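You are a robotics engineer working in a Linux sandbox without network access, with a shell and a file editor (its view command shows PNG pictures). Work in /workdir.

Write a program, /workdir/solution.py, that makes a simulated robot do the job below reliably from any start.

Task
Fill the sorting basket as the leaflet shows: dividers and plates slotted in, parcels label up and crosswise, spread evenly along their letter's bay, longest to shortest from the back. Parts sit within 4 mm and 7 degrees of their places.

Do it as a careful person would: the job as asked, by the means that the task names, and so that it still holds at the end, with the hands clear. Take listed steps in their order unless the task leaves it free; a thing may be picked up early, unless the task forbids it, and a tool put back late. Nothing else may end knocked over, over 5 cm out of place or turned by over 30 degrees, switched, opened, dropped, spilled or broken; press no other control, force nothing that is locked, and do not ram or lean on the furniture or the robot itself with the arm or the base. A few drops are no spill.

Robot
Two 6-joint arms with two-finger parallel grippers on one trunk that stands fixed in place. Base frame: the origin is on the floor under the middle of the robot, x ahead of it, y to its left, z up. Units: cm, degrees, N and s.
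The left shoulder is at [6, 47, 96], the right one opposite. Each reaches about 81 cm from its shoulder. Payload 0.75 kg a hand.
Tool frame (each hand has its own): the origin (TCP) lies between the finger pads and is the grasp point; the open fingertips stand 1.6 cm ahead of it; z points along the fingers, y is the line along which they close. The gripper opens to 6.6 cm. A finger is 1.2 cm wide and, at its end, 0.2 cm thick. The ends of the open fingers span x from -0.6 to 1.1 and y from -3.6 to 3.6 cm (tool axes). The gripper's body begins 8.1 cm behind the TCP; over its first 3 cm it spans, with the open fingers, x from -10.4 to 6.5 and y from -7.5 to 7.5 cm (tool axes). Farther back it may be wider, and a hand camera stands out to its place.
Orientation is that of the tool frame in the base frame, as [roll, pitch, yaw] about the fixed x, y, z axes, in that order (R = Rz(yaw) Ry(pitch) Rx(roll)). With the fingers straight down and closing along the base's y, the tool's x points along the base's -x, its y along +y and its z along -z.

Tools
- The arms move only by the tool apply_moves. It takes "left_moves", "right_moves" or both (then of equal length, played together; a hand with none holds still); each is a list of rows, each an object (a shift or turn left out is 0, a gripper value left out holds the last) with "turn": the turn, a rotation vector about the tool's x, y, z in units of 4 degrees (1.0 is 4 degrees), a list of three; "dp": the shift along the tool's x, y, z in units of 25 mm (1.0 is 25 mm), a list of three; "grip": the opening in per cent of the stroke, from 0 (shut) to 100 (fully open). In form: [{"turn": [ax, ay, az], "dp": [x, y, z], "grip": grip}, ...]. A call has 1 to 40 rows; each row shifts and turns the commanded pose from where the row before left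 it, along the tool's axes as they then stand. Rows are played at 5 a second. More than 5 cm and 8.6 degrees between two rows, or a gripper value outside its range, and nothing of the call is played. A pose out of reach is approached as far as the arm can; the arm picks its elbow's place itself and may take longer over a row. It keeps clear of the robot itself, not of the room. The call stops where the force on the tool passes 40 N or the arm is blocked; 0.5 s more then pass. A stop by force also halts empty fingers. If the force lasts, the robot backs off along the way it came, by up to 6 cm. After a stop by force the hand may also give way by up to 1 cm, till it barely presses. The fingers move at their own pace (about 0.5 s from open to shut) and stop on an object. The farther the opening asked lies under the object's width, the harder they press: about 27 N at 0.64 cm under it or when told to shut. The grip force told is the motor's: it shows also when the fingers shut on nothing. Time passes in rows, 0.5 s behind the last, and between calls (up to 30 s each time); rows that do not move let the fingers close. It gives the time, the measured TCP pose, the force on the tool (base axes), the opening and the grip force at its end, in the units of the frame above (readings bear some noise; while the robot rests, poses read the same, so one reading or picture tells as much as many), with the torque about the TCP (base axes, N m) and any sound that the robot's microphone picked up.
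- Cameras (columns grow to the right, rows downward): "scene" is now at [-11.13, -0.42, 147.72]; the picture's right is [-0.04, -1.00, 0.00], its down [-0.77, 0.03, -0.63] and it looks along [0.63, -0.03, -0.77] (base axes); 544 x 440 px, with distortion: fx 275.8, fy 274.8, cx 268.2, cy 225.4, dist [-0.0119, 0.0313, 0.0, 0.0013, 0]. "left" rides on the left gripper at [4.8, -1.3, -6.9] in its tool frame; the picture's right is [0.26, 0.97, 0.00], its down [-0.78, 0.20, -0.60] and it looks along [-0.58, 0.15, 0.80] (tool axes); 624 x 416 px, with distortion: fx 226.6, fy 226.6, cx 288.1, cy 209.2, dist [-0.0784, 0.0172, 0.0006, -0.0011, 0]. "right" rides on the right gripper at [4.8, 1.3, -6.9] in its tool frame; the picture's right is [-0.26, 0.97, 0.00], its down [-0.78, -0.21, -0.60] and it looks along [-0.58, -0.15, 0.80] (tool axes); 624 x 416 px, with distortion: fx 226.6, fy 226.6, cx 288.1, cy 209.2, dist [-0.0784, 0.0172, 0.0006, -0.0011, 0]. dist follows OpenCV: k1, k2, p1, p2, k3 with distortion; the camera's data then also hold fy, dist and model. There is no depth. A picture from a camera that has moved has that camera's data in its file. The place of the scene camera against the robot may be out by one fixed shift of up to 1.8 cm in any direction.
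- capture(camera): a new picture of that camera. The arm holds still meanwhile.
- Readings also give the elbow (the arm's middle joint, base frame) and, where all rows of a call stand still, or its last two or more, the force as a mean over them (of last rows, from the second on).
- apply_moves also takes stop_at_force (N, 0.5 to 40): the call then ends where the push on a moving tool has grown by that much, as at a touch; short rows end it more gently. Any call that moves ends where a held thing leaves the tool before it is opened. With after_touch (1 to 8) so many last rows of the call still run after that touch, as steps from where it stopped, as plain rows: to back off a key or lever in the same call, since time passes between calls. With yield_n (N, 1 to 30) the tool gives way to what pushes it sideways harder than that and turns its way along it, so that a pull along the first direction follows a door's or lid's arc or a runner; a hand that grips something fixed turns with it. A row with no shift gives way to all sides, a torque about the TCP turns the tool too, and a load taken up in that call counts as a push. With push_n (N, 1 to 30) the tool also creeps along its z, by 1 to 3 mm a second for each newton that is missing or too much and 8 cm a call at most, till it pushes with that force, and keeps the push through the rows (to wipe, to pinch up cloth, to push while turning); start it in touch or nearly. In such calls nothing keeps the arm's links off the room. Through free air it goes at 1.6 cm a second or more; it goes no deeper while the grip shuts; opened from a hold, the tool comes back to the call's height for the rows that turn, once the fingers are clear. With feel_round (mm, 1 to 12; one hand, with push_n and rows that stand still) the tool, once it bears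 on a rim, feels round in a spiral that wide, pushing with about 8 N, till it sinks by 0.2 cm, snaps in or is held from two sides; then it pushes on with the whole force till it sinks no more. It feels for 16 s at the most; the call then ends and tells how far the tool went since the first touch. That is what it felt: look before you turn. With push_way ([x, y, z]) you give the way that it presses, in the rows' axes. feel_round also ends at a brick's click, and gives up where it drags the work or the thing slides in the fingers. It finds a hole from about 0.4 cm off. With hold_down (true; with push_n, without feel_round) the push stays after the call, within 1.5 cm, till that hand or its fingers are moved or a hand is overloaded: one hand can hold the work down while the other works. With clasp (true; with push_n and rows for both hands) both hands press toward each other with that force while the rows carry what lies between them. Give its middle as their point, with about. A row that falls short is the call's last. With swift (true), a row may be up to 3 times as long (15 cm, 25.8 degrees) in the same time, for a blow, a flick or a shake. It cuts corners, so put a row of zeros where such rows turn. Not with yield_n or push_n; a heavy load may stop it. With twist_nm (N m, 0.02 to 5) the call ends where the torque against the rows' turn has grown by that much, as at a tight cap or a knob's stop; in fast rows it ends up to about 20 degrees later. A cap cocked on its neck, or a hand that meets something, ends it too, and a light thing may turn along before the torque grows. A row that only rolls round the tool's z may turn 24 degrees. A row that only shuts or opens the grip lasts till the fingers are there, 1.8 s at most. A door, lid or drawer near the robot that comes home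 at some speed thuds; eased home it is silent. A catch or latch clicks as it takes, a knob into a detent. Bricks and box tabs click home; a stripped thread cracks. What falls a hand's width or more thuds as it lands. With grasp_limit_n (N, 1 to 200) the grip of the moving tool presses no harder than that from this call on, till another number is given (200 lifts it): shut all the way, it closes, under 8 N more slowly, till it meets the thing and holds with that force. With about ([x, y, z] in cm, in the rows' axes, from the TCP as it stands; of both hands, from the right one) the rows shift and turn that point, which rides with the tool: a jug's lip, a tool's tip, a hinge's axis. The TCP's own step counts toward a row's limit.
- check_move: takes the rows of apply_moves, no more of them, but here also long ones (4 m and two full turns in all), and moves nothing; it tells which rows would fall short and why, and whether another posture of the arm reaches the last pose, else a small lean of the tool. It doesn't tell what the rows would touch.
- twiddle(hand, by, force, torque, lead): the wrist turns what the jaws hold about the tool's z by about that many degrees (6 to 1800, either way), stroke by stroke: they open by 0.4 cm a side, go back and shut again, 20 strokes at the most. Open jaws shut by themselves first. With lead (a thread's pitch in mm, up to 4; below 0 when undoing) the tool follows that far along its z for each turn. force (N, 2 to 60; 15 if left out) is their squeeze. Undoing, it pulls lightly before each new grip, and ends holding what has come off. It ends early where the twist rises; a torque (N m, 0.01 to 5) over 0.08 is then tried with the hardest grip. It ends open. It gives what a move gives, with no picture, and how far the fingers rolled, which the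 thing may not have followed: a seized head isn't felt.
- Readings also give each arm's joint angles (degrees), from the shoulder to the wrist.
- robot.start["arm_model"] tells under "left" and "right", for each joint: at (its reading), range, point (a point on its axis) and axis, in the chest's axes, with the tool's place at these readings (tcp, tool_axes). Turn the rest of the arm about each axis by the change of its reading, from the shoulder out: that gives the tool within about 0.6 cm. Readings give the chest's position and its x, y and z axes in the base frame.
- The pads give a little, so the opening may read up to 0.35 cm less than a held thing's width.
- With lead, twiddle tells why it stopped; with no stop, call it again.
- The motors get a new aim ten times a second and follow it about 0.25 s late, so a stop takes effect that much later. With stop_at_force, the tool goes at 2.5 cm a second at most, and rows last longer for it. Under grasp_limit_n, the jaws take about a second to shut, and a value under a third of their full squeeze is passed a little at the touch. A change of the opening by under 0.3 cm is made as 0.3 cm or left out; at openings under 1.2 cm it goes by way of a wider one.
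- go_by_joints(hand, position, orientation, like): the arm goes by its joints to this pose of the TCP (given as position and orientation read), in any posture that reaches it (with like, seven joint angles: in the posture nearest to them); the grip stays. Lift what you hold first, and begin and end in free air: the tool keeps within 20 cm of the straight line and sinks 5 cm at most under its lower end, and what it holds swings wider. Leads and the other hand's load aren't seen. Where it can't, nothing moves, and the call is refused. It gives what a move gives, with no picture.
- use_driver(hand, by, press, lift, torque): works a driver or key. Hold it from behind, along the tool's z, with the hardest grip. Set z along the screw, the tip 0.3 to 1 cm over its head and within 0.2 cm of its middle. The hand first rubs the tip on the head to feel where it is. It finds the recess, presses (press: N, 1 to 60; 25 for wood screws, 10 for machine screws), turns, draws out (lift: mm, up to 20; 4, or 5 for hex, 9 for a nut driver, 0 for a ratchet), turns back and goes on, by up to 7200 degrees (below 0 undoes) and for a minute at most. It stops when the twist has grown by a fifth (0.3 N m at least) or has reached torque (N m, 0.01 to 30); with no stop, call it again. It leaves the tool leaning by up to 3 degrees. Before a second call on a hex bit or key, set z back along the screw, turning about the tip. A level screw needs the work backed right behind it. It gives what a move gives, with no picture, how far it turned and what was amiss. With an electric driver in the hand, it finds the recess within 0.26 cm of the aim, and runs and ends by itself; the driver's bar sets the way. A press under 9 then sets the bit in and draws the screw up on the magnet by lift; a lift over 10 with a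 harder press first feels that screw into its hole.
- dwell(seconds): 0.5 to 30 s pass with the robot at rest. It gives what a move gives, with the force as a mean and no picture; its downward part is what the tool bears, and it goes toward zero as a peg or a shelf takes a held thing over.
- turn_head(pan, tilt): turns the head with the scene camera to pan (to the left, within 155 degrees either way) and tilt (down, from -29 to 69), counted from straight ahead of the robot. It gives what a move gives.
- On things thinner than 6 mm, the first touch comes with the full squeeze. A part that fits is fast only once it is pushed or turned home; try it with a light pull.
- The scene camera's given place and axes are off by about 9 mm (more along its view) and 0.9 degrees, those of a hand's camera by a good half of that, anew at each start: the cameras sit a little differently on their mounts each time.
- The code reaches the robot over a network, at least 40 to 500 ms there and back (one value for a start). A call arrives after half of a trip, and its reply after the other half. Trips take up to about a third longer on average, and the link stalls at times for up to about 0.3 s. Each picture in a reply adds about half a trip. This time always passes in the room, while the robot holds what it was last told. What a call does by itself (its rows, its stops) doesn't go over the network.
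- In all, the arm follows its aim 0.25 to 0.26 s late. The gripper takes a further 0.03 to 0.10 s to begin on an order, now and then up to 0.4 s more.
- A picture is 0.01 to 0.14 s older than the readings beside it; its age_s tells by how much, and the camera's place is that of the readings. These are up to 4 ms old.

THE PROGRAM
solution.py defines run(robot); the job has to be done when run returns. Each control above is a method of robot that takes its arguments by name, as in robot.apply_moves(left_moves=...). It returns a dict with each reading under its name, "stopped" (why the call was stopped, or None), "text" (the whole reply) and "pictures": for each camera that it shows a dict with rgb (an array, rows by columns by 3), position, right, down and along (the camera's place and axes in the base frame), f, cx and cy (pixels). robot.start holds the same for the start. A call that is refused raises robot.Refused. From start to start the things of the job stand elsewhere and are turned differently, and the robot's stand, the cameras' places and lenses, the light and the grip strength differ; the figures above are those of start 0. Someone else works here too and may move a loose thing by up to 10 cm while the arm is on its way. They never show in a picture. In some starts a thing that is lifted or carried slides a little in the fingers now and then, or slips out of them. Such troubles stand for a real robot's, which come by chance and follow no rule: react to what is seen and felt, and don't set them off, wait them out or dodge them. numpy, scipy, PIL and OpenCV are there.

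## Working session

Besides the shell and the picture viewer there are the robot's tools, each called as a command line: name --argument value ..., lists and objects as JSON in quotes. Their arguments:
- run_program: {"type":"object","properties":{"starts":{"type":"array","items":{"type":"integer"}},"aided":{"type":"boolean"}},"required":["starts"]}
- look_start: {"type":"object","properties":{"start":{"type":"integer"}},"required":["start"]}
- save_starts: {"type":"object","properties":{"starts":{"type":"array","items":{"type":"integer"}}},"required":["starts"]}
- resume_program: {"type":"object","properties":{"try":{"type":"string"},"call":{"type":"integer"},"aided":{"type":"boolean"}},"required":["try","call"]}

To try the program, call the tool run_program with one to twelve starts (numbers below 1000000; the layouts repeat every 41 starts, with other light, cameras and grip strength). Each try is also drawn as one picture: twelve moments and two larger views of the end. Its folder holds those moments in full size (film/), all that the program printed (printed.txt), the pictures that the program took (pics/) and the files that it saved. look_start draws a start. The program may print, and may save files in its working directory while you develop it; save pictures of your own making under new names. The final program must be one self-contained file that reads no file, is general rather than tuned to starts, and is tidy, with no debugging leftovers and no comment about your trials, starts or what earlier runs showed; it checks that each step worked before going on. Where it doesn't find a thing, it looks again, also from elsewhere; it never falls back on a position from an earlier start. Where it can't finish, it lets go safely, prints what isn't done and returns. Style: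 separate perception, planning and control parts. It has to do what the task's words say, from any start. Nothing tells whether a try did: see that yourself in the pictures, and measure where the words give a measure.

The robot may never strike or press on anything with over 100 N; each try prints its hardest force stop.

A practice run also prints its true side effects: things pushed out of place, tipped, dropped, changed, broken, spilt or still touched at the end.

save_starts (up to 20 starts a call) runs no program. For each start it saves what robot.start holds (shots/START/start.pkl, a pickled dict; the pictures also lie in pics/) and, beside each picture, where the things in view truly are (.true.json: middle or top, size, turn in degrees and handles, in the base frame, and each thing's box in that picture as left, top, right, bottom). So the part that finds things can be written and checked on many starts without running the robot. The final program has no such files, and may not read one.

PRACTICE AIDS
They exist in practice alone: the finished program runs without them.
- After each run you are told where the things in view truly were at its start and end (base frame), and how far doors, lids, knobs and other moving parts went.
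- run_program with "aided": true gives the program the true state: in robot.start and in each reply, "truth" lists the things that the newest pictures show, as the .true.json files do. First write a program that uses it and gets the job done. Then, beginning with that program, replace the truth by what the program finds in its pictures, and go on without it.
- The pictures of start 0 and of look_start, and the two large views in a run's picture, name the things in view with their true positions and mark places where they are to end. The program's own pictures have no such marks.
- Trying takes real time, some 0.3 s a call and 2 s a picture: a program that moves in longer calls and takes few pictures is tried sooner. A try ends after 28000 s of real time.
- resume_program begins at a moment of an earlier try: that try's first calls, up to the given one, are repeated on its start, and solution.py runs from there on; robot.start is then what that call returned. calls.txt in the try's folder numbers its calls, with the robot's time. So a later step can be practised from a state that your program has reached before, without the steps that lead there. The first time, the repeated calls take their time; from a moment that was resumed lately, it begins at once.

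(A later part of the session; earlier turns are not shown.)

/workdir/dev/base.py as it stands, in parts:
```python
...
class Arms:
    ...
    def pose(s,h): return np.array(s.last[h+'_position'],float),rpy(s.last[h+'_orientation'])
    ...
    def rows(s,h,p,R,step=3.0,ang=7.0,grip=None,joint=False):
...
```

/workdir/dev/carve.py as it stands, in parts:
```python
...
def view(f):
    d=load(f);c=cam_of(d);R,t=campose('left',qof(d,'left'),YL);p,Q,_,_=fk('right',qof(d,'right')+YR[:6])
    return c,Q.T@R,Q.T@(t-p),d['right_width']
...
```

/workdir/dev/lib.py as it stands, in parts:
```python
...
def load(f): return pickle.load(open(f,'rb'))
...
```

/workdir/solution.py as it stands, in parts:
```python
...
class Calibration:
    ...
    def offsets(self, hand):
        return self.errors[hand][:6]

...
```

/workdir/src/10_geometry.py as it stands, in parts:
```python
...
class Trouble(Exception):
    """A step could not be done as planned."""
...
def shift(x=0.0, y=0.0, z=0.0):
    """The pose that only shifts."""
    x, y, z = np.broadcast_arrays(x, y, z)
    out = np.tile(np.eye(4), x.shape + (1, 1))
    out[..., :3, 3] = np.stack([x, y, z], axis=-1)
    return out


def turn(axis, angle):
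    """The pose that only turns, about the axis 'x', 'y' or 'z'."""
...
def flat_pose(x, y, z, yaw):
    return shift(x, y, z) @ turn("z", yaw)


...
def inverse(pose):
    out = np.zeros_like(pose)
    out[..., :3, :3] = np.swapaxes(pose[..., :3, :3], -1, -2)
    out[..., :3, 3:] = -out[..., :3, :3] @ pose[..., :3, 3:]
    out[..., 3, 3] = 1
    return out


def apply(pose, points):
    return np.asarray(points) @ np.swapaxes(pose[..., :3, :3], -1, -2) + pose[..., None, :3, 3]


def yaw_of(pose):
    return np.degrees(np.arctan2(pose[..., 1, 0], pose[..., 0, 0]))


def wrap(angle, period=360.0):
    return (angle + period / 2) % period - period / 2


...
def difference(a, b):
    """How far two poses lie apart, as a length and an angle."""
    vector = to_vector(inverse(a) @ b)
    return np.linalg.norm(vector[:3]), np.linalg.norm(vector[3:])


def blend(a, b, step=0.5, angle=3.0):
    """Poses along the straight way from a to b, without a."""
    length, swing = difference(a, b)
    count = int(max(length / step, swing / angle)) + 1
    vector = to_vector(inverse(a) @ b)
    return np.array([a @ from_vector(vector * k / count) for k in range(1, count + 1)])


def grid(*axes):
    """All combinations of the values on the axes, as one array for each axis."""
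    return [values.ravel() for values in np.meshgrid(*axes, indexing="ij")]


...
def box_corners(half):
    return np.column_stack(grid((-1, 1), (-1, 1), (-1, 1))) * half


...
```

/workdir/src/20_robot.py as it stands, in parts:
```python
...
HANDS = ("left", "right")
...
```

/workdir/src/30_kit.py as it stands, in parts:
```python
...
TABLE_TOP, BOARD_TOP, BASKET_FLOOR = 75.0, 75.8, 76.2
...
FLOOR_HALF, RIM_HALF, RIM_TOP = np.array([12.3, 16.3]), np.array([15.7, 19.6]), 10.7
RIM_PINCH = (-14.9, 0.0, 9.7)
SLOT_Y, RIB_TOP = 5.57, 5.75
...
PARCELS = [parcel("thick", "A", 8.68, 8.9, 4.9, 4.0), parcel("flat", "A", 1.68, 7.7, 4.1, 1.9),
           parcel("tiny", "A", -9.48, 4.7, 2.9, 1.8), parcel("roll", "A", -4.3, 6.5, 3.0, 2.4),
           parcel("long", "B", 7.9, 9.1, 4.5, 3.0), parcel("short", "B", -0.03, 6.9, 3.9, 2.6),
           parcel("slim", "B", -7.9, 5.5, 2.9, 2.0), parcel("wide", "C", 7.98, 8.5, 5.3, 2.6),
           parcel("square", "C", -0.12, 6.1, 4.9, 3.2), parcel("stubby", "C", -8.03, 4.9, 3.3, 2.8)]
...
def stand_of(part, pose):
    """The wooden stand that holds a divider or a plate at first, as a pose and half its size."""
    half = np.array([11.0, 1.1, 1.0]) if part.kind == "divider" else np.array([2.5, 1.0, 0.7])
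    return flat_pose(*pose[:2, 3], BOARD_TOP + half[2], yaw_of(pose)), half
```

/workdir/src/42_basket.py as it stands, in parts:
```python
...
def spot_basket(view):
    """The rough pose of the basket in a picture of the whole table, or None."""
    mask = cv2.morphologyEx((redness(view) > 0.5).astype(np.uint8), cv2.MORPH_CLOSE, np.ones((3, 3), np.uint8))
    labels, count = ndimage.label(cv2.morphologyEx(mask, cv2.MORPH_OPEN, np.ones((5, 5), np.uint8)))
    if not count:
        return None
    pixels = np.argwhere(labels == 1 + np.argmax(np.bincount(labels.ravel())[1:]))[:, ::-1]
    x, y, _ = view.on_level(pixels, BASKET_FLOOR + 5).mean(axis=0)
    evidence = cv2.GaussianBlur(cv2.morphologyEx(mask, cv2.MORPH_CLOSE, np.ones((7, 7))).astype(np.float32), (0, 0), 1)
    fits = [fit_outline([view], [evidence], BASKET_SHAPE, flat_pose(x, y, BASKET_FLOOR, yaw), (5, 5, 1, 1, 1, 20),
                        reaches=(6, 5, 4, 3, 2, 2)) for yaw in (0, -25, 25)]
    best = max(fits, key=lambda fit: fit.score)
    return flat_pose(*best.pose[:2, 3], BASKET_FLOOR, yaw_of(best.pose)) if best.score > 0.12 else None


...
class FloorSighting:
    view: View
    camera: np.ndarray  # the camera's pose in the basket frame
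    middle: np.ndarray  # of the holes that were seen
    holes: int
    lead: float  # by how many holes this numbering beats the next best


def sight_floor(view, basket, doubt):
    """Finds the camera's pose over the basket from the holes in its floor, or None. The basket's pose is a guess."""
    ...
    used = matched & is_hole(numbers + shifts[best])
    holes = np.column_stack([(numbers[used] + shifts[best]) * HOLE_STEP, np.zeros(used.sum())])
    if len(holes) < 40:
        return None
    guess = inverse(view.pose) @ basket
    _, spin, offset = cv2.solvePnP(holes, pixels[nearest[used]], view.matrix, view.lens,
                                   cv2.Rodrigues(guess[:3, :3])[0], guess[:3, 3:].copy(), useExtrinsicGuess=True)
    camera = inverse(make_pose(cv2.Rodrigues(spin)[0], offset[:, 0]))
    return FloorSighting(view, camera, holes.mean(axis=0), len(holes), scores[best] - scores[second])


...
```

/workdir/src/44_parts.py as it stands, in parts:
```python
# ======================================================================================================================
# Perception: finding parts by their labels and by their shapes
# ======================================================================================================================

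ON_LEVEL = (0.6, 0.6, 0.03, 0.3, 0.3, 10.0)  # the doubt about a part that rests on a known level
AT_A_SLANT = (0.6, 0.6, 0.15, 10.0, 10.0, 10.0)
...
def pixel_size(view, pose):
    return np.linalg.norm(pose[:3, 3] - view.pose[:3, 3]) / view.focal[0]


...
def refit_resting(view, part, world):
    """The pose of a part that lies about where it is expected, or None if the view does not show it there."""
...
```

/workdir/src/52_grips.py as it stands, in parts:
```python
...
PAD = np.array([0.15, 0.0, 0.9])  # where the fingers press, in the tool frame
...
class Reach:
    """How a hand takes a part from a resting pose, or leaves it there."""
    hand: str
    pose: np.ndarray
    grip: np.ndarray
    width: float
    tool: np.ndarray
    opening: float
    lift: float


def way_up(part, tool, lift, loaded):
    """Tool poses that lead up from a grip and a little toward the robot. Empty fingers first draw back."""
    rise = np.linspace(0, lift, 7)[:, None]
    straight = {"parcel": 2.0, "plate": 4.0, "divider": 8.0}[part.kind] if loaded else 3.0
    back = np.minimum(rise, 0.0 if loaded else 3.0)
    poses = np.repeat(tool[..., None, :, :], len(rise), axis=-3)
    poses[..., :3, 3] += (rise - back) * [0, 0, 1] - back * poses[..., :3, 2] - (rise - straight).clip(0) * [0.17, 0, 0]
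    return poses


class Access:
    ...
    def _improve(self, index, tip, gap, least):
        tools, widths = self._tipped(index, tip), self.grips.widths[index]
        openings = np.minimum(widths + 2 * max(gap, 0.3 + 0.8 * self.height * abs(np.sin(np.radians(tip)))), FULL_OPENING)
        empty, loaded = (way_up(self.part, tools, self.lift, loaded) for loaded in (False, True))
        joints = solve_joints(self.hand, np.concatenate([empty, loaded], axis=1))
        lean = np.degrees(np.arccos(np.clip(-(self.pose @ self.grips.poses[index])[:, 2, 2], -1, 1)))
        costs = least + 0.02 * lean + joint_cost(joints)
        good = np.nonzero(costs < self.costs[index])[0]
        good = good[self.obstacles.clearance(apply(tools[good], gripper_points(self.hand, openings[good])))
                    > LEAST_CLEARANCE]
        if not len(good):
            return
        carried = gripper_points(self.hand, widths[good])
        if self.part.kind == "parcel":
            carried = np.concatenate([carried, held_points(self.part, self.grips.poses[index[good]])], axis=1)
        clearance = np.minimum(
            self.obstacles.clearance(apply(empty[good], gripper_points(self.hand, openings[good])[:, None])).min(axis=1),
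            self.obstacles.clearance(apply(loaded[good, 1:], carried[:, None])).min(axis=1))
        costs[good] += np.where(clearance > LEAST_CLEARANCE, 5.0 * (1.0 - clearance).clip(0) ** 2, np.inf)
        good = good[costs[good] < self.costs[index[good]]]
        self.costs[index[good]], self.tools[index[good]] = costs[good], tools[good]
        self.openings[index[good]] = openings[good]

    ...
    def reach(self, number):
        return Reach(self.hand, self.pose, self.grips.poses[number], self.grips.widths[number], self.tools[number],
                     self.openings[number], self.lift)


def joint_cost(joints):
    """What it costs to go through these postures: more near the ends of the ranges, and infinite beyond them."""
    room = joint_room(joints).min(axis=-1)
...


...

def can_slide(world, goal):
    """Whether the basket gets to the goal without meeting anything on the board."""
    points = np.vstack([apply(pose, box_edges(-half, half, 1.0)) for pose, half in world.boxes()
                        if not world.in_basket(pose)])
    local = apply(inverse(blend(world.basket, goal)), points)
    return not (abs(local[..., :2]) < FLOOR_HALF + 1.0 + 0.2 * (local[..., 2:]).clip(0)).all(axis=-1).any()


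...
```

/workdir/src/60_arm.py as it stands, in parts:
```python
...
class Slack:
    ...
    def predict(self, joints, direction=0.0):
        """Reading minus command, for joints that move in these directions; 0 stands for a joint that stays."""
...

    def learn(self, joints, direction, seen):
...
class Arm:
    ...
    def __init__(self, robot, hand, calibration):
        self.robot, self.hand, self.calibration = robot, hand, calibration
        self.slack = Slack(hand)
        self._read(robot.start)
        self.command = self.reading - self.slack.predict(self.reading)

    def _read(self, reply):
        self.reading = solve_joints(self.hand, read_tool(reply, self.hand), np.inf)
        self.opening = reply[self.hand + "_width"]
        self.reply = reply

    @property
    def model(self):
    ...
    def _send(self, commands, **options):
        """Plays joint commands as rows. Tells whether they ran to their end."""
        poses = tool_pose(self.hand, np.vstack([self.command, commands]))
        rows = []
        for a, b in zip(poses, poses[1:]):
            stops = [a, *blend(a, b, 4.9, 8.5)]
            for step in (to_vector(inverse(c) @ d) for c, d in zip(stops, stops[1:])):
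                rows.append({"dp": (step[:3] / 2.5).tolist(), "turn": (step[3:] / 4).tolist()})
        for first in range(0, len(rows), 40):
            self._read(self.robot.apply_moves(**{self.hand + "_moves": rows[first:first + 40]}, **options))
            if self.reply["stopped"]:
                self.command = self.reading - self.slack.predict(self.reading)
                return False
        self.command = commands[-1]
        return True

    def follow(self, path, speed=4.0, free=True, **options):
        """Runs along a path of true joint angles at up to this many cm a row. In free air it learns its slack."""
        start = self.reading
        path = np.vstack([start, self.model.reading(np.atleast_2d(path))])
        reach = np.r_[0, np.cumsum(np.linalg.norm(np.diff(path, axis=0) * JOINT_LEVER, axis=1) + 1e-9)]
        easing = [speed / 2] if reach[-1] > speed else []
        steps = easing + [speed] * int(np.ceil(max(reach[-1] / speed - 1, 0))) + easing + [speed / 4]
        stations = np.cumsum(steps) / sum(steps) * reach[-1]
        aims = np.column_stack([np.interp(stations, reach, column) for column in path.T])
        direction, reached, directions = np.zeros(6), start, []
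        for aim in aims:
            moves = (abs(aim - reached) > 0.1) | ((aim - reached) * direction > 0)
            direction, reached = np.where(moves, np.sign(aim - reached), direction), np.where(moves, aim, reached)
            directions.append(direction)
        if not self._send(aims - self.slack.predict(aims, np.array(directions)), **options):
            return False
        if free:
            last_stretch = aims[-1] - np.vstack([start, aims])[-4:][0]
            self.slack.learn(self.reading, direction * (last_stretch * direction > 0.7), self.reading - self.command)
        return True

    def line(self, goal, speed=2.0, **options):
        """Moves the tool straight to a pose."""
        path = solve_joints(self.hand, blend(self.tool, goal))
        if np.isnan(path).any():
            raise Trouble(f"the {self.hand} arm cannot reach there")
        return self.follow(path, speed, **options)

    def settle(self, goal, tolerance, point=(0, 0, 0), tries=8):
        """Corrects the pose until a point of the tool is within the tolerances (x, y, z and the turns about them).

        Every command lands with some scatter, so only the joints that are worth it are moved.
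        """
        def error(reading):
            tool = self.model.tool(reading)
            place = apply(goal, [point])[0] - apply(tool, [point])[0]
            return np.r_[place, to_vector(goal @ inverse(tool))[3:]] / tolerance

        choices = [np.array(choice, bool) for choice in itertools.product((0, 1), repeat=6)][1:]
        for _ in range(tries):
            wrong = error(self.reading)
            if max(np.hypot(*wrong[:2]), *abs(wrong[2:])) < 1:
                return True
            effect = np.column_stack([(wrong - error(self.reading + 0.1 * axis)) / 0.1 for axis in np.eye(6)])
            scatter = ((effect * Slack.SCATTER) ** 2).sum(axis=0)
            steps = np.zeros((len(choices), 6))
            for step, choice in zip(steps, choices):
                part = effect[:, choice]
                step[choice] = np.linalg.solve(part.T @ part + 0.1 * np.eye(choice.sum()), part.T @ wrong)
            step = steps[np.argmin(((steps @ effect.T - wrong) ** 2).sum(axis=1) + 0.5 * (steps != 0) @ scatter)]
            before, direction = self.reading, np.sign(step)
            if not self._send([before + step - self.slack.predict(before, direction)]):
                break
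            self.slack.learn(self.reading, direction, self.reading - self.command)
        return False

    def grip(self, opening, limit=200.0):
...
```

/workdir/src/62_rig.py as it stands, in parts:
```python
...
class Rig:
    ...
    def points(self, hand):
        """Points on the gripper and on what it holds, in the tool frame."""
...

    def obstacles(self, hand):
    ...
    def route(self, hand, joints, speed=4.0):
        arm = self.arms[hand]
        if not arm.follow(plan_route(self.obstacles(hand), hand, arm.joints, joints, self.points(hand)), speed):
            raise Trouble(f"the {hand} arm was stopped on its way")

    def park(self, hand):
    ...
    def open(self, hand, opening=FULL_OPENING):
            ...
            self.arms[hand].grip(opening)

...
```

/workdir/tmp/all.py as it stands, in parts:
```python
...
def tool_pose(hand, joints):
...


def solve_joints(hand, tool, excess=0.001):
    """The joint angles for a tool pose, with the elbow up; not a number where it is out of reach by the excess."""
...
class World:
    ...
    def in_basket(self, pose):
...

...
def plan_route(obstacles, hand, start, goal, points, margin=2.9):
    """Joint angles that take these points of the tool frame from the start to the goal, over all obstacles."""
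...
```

```bash
cd /workdir && python3 - <<'EOF'
def sub(p, old, new, count=1):
    s=open(p).read()
    assert s.count(old)>=1, (p, old)
    open(p,'w').write(s.replace(old,new) if count==0 else s.replace(old,new,count))
def between(p,a,b,new):
    s=open(p).read();i=s.index(a);j=s.index(b,i) if b else len(s)
    open(p,'w').write(s[:i]+new+s[j:])

# geometry
sub('src/10_geometry.py','''def wrap(angle, period=360.0):''','''def levelled(pose, z):
    """The level pose at a height that has the place and the heading of a pose."""
    return flat_pose(*pose[:2, 3], z, yaw_of(pose))


def wrap(angle, period=360.0):''')
sub('src/10_geometry.py','''def blend(a, b, step=0.5, angle=3.0):''','''def alike(a, b, length, angle):
    return all(np.less_equal(difference(a, b), (length, angle)))


def blend(a, b, step=0.5, angle=3.0):''')
sub('src/30_kit.py',"return flat_pose(*pose[:2, 3], BOARD_TOP + half[2], yaw_of(pose)), half","return levelled(pose, BOARD_TOP + half[2]), half")
sub('src/30_kit.py',"RIM_PINCH = (-14.9, 0.0, 9.7)","RIM_PINCH, RIM_WIDTH = (-14.9, 0.0, 9.7), 1.4")
sub('src/42_basket.py',"return flat_pose(*best.pose[:2, 3], BASKET_FLOOR, yaw_of(best.pose)) if best.score > 0.12 else None","return levelled(best.pose, BASKET_FLOOR) if best.score > 0.12 else None")
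sub('src/42_basket.py','''    lead: float  # by how many holes this numbering beats the next best
''','''    certain: bool  # whether no other numbering of the holes fits nearly as well

    @property
    def basket(self):
        middle = self.view.pose @ inverse(self.camera) @ shift(*self.middle)
        return levelled(middle, BASKET_FLOOR) @ shift(*-self.middle)
''')
sub('src/42_basket.py',"len(holes), scores[best] - scores[second])","len(holes), scores[best] > scores[second] + 4)")

open('src/44_parts.py','a').write('''

def basket_by_labels(view, world):
    """The basket's pose as the nearest labels in it show it, or None."""
    inside = [part for part in PARCELS if part in world.poses and world.in_basket(world.poses[part])]
    inside.sort(key=lambda part: pixel_size(view, world.poses[part]))
    fits = ((part, refit_resting(view, part, world)) for part in inside if world.poses[part][2, 2] > 0.99)
    fits = list(itertools.islice((fit for fit in fits if fit[1] is not None), 3))
    if not fits:
        return None
    corners = box_corners([2.0, 2.0, 0.0])
    before = np.vstack([apply(world.poses[part], corners) for part, _ in fits]) @ [1, 1j, 0]
    now = np.vstack([apply(pose, corners) for _, pose in fits]) @ [1, 1j, 0]
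    spin = np.angle(np.vdot(before - before.mean(), now - now.mean()))
    offset = now.mean() - before.mean() * np.exp(1j * spin)
    return flat_pose(offset.real, offset.imag, 0, np.degrees(spin)) @ world.basket


def sight_basket(view, world):
    """The basket's pose as a view shows it, or None. Where parcels hide much of its floor, their labels help."""
    def agrees(sighting, pose):
        return sighting and alike(sighting.basket @ shift(*sighting.middle), pose @ shift(*sighting.middle), 0.3, 1.5)

    sighting = sight_floor(view, world.basket, 11.0)
    if sighting and sighting.certain:
        return sighting.basket
    by_labels = basket_by_labels(view, world)
    guess = world.basket if by_labels is None else by_labels
    sighting = sight_floor(view, guess, 0.4)
    return sighting.basket if agrees(sighting, guess) else by_labels
''')

# planning
sub('src/52_grips.py','''def way_up(part, tool, lift, loaded):
    """Tool poses that lead up from a grip and a little toward the robot. Empty fingers first draw back."""
    rise = np.linspace(0, lift, 7)[:, None]
    straight = {"parcel": 2.0, "plate": 4.0, "divider": 8.0}[part.kind] if loaded else 3.0
    back = np.minimum(rise, 0.0 if loaded else 3.0)
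''','''def way_up(tool, lift, load=None):
    """Tool poses that lead up from a grip and a little toward the robot. Fingers without a load first draw back."""
    rise = np.linspace(0, lift, 7)[:, None]
    straight = {"parcel": 2.0, "plate": 4.0, "divider": 8.0}[load.kind] if load else 3.0
    back = np.minimum(rise, 0.0 if load else 3.0)
''')
sub('src/52_grips.py',"empty, loaded = (way_up(self.part, tools, self.lift, loaded) for loaded in (False, True))","empty, loaded = way_up(tools, self.lift), way_up(tools, self.lift, self.part)")
s=open('src/52_grips.py').read();i=s.index("def can_slide");tail=s[i:]
open('src/52_grips.py','w').write(s[:i].rstrip()+"\n\n\n")
open('src/54_basket_plans.py','w').write('''# ======================================================================================================================
# Planning: sliding the basket within reach, and feeling for a slot
# ======================================================================================================================

'''+tail.rstrip()+'''


def rim_grip(start, goal):
    """The hand, and its pose in the basket frame, that best pinches the front rim at both poses of the basket."""
    lean, roll = grid(range(-40, 41, 10), (90, -90))
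    grips = shift(*RIM_PINCH) @ turn("x", 180 + lean) @ turn("z", roll) @ shift(*-PAD)
    tools = np.array([start, goal]) @ grips[:, None]
    tools = np.concatenate([tools @ shift(z=-6), tools], axis=1)
    costs = {hand: joint_cost(solve_joints(hand, tools)) + 0.03 * abs(lean) for hand in HANDS}
    hand = min(HANDS, key=lambda hand: costs[hand].min())
    if not np.isfinite(costs[hand].min()):
        raise Trouble("the basket's rim is out of reach")
    return hand, grips[np.argmin(costs[hand])]


class SlotSearch:
    """Where a slot may truly lie, given the places at which the foot of a part did not go in."""

    CATCH, SCATTER = 0.13, 0.17

    def __init__(self, part, seat):
        self.seat = seat @ shift(z=-part.size[2] / 2)
        self.ends = np.array([(-0.45, 0, 0), (0.45, 0, 0)]) * part.size
        across, more = grid(*[np.arange(-0.7, 0.71, 0.05)] * 2)
        if part.kind == "plate":
            self.offsets = shift(more, across)
        else:
            self.offsets = flat_pose(0, across, 0, np.degrees(more / self.ends[1, 0]))
        self.along_counts = part.kind == "plate"
        self.chances = (1 + (across ** 2 + more ** 2) / 0.3 ** 2) ** -2.0

    def _nearness(self, offset, width):
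        gaps = (apply(self.offsets, self.ends) - apply(offset, self.ends)[..., None, :, :]) * [self.along_counts, 1, 0]
        return np.exp(-0.5 * (gaps ** 2).sum(axis=-1).max(axis=-1) / width ** 2)

    def failed_at(self, foot):
        self.chances *= 1 - 0.9 * self._nearness(inverse(self.seat) @ foot, self.CATCH)

    def best_guess(self):
        """The motion of the room that takes the planned seat to the likeliest one."""
        best = np.argmax(self._nearness(self.offsets, self.SCATTER) @ self.chances)
        return self.seat @ self.offsets[best] @ inverse(self.seat)


''')

# arm
p='src/60_arm.py'
sub(p,'''"""Plays joint commands as rows. Tells whether they ran to their end."""''','''"""Plays joint commands as rows."""''')
between(p,'''            if self.reply["stopped"]:''','''    def follow''','''            if self.reply["stopped"]:
                self._give_up(self.reply["stopped"])
        self.command = commands[-1]

    def _give_up(self, reason):
        self.command = self.reading - self.slack.predict(self.reading)
        raise Trouble(f"the {self.hand} arm was stopped: {reason}")

''')
between(p,'''        if not self._send(aims - self.slack''','''    def settle''','''        self._send(aims - self.slack.predict(aims, np.array(directions)), **options)
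        if free:
            if not alike(*tool_pose(self.hand, np.array([self.reading, aims[-1]])), 1.3, 6.0):
                self.command, aim = self.command, self.reading - self.slack.predict(self.reading)
                self._send([aim])
                raise Trouble(f"something is in the way of the {self.hand} arm")
            last_stretch = aims[-1] - np.vstack([start, aims])[-4:][0]
            self.slack.learn(self.reading, direction * (last_stretch * direction > 0.7), self.reading - self.command)

    def through(self, poses, speed=2.0, **options):
        """Moves the tool through those of the poses that it can reach."""
        path = solve_joints(self.hand, np.asarray(poses))
        path = path[~np.isnan(path).any(axis=1)]
        if not len(path):
            raise Trouble(f"the {self.hand} arm cannot reach there")
        self.follow(path, speed, **options)

    def line(self, goal, speed=2.0, **options):
        self.through(blend(self.tool, goal), speed, **options)

''')
sub(p,'''                self.command, aim = self.command, self.reading - self.slack.predict(self.reading)
                self._send([aim])
''','''                self.relax()
''')
sub(p,'''                self._give_up(self.reply["stopped"])
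        self.command = commands[-1]

    def _give_up(self, reason):
        self.command = self.reading - self.slack.predict(self.reading)
        raise Trouble(f"the {self.hand} arm was stopped: {reason}")
''','''                self.command = self.reading - self.slack.predict(self.reading)
                raise Trouble(f"the {self.hand} arm was stopped: {self.reply['stopped']}")
        self.command = commands[-1]

    def relax(self):
        """Stops pressing on whatever the hand touches."""
        self._send([self.reading - self.slack.predict(self.reading)])
''')
sub(p,'''                return True
            effect''','''                return
            effect''')
sub(p,'''            if not self._send([before + step - self.slack.predict(before, direction)]):
                break
            self.slack.learn(self.reading, direction, self.reading - self.command)
        return False
''','''            self._send([before + step - self.slack.predict(before, direction)])
            self.slack.learn(self.reading, direction, self.reading - self.command)
''')

# rig
p='src/62_rig.py'
sub(p,'''    width: float


class Rig''','''    width: float
    origin: np.ndarray  # the pose from which the part was taken


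class Rig''')
sub(p,'''        if not arm.follow(plan_route(self.obstacles(hand), hand, arm.joints, joints, self.points(hand)), speed):
            raise Trouble(f"the {hand} arm was stopped on its way")
''','''        arm.follow(plan_route(self.obstacles(hand), hand, arm.joints, joints, self.points(hand)), speed)
''')
EOF
grep -c "no floor" runs/015_start9/log.txt; grep -h -E "^[a-z]|floor" runs/015_start9/log.txt | sed -e 's/truth-est.*(est tilt [0-9]*)//' | cut -c1-90 | head -70
```

```text
24
left divider t=168 real 192 call 60
  v21 grip  floor 384 lead 1 [ 0.22 -0.65  0.31  0.21  0.15  0.01]
  v24 grip  floor 694 lead 43 [-0.03  0.06  0.03 -0.13  0.06  0.01]
  v25 grip  floor 578 lead 43 [ 0.03  0.02  0.05 -0.07  0.09 -0.01]
  v26 grip  floor 371 lead 23 [-0.03 -0.03  0.03 -0.1   0.07 -0.05]
  v27 RESULT  floor 752 lead 36 [ 0.03  0.01  0.01 -0.1   0.08  0.07]
right divider t=251 real 320 call 105
  v30 grip  no floor
  v31 grip  floor 468 lead 36 [ 0.01  0.   -0.02 -0.02 -0.04  0.07]
  v32 grip  floor 370 lead 40 [ 0.    0.02 -0.01 -0.07 -0.05 -0.07]
  v33 grip  floor 239 lead 12 [-0.02 -0.02 -0.04 -0.04 -0.14 -0.03]
  v34 RESULT  floor 587 lead 28 [ 0.04  0.01  0.04 -0.05 -0.13  0.06]
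plate A t=294 real 387 call 131
plate B t=294 real 387 call 131
  v37 grip  no floor
  v38 grip  floor 447 lead 7 [0.08 0.07 0.07 0.08 0.15 0.04]
  v39 grip  floor 431 lead 11 [-0.03 -0.01  0.06  0.08  0.17 -0.04]
  v40 grip  floor 431 lead 6 [ 0.07 -0.01  0.26  0.13  1.28  0.13]
  v41 RESULT  floor 502 lead 8 [-0.02 -0.    0.09  0.12  0.14  0.02]
  v44 grip  no floor
  v45 grip  no floor
  v46 grip  no floor
  v47 grip  no floor
  v48 RESULT  no floor
plate C t=370 real 510 call 181
  v51 grip  no floor
  v52 grip  floor 235 lead 4 [-0.05  0.02  0.26  0.26  0.32  0.02]
  v53 grip  floor 249 lead 5 [-0.   -0.    0.19  0.18  0.35 -0.02]
  v54 grip  floor 258 lead 1 [ 0.06 -0.01  0.29  0.35  0.84 -0.02]
  v55 RESULT  floor 322 lead 17 [-0.01 -0.01  0.21  0.26  0.32  0.04]
thick parcel t=416 real 586 call 216
  v58 grip  no floor
  v59 grip  floor 225 lead 1 [-0.03 -0.08 -0.03 -0.52  0.17 -0.07]
  v60 grip  floor 51 lead 2 [-0.05 -0.07 -0.17 -2.25  0.57  0.12]
  v61 grip  floor 50 lead 2 [-0.02 -0.11 -0.22 -1.74  1.03 -0.07]
  v62 RESULT  floor 322 lead 16 [ 0.03 -0.01 -0.02 -0.17  0.35 -0.08]
flat parcel t=453 real 636 call 236
  v65 grip  no floor
  v68 grip  floor 93 lead 6 [ 0.01 -0.04  0.05 -0.39  0.1   0.04]
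  v69 grip  floor 82 lead 2 [-0.04 -0.01  0.01 -0.61 -0.05  0.01]
  v70 grip  floor 81 lead 2 [ 0.02 -0.01 -0.01 -0.41 -0.17  0.07]
  v71 RESULT  floor 290 lead 18 [-0.04  0.03 -0.   -0.16  0.29 -0.14]
tiny parcel t=521 real 731 call 268
  v74 grip  no floor
  v75 grip  floor 200 lead 5 [-0.03 -0.08  0.07 -0.07  0.13 -0.08]
  v76 grip  floor 78 lead 0 [-1.53 -0.05 -0.04 -0.56 -0.18 -0.31]
  v77 grip  floor 77 lead 2 [-1.51 -0.03 -0.05 -0.44  0.06 -0.46]
  v78 RESULT  floor 226 lead 10 [ 0.03  0.02  0.05 -0.09  0.01  0.02]
roll parcel t=567 real 793 call 293
  v81 grip  no floor
  v82 grip  floor 144 lead 5 [ 0.    0.03  0.03 -0.62 -0.08  0.1 ]
  v83 grip  floor 87 lead 0 [-1.62 -0.01  0.02 -0.4   0.2   0.05]
  v84 grip  floor 72 lead 0 [-0.85 -1.15  0.   -0.    0.11 -0.09]
  v85 RESULT  floor 135 lead 6 [-0.    0.    0.03 -0.55 -0.09 -0.05]
long parcel t=608 real 850 call 316
short parcel t=608 real 852 call 316
  v88 grip  no floor
  v89 grip  floor 251 lead 6 [ 0.07  0.01  0.07 -0.24  0.12  0.04]
  v90 grip  floor 93 lead 1 [-0.1   0.07 -0.04 -0.04  0.77  0.08]
  v91 grip  floor 162 lead 4 [ 0.04 -0.05  0.05  0.37  0.18 -0.12]
  v92 RESULT  floor 321 lead 6 [ 0.04 -0.01  0.06 -0.32  0.11  0.04]
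slim parcel t=648 real 909 call 343
  v95 grip  no floor
  v96 grip  floor 339 lead 3 [ 0.03 -0.07  0.07  0.02  0.07 -0.03]
  v97 grip  floor 103 lead 1 [-0.03 -0.04  0.06 -0.32 -0.11  0.08]
  v98 grip  floor 81 lead 1 [ 0.03 -0.04 -0.07 -0.89  1.52 -0.2 ]
  v99 RESULT  floor 412 lead 4 [ 0.02  0.11  0.06 -0.12  0.03  0.11]
wide parcel t=683 real 960 call 362
  v102 grip  no floor
  v103 grip  floor 189 lead 0 [-0.76 -0.33 -0.01  0.03  0.05  0.02]
```

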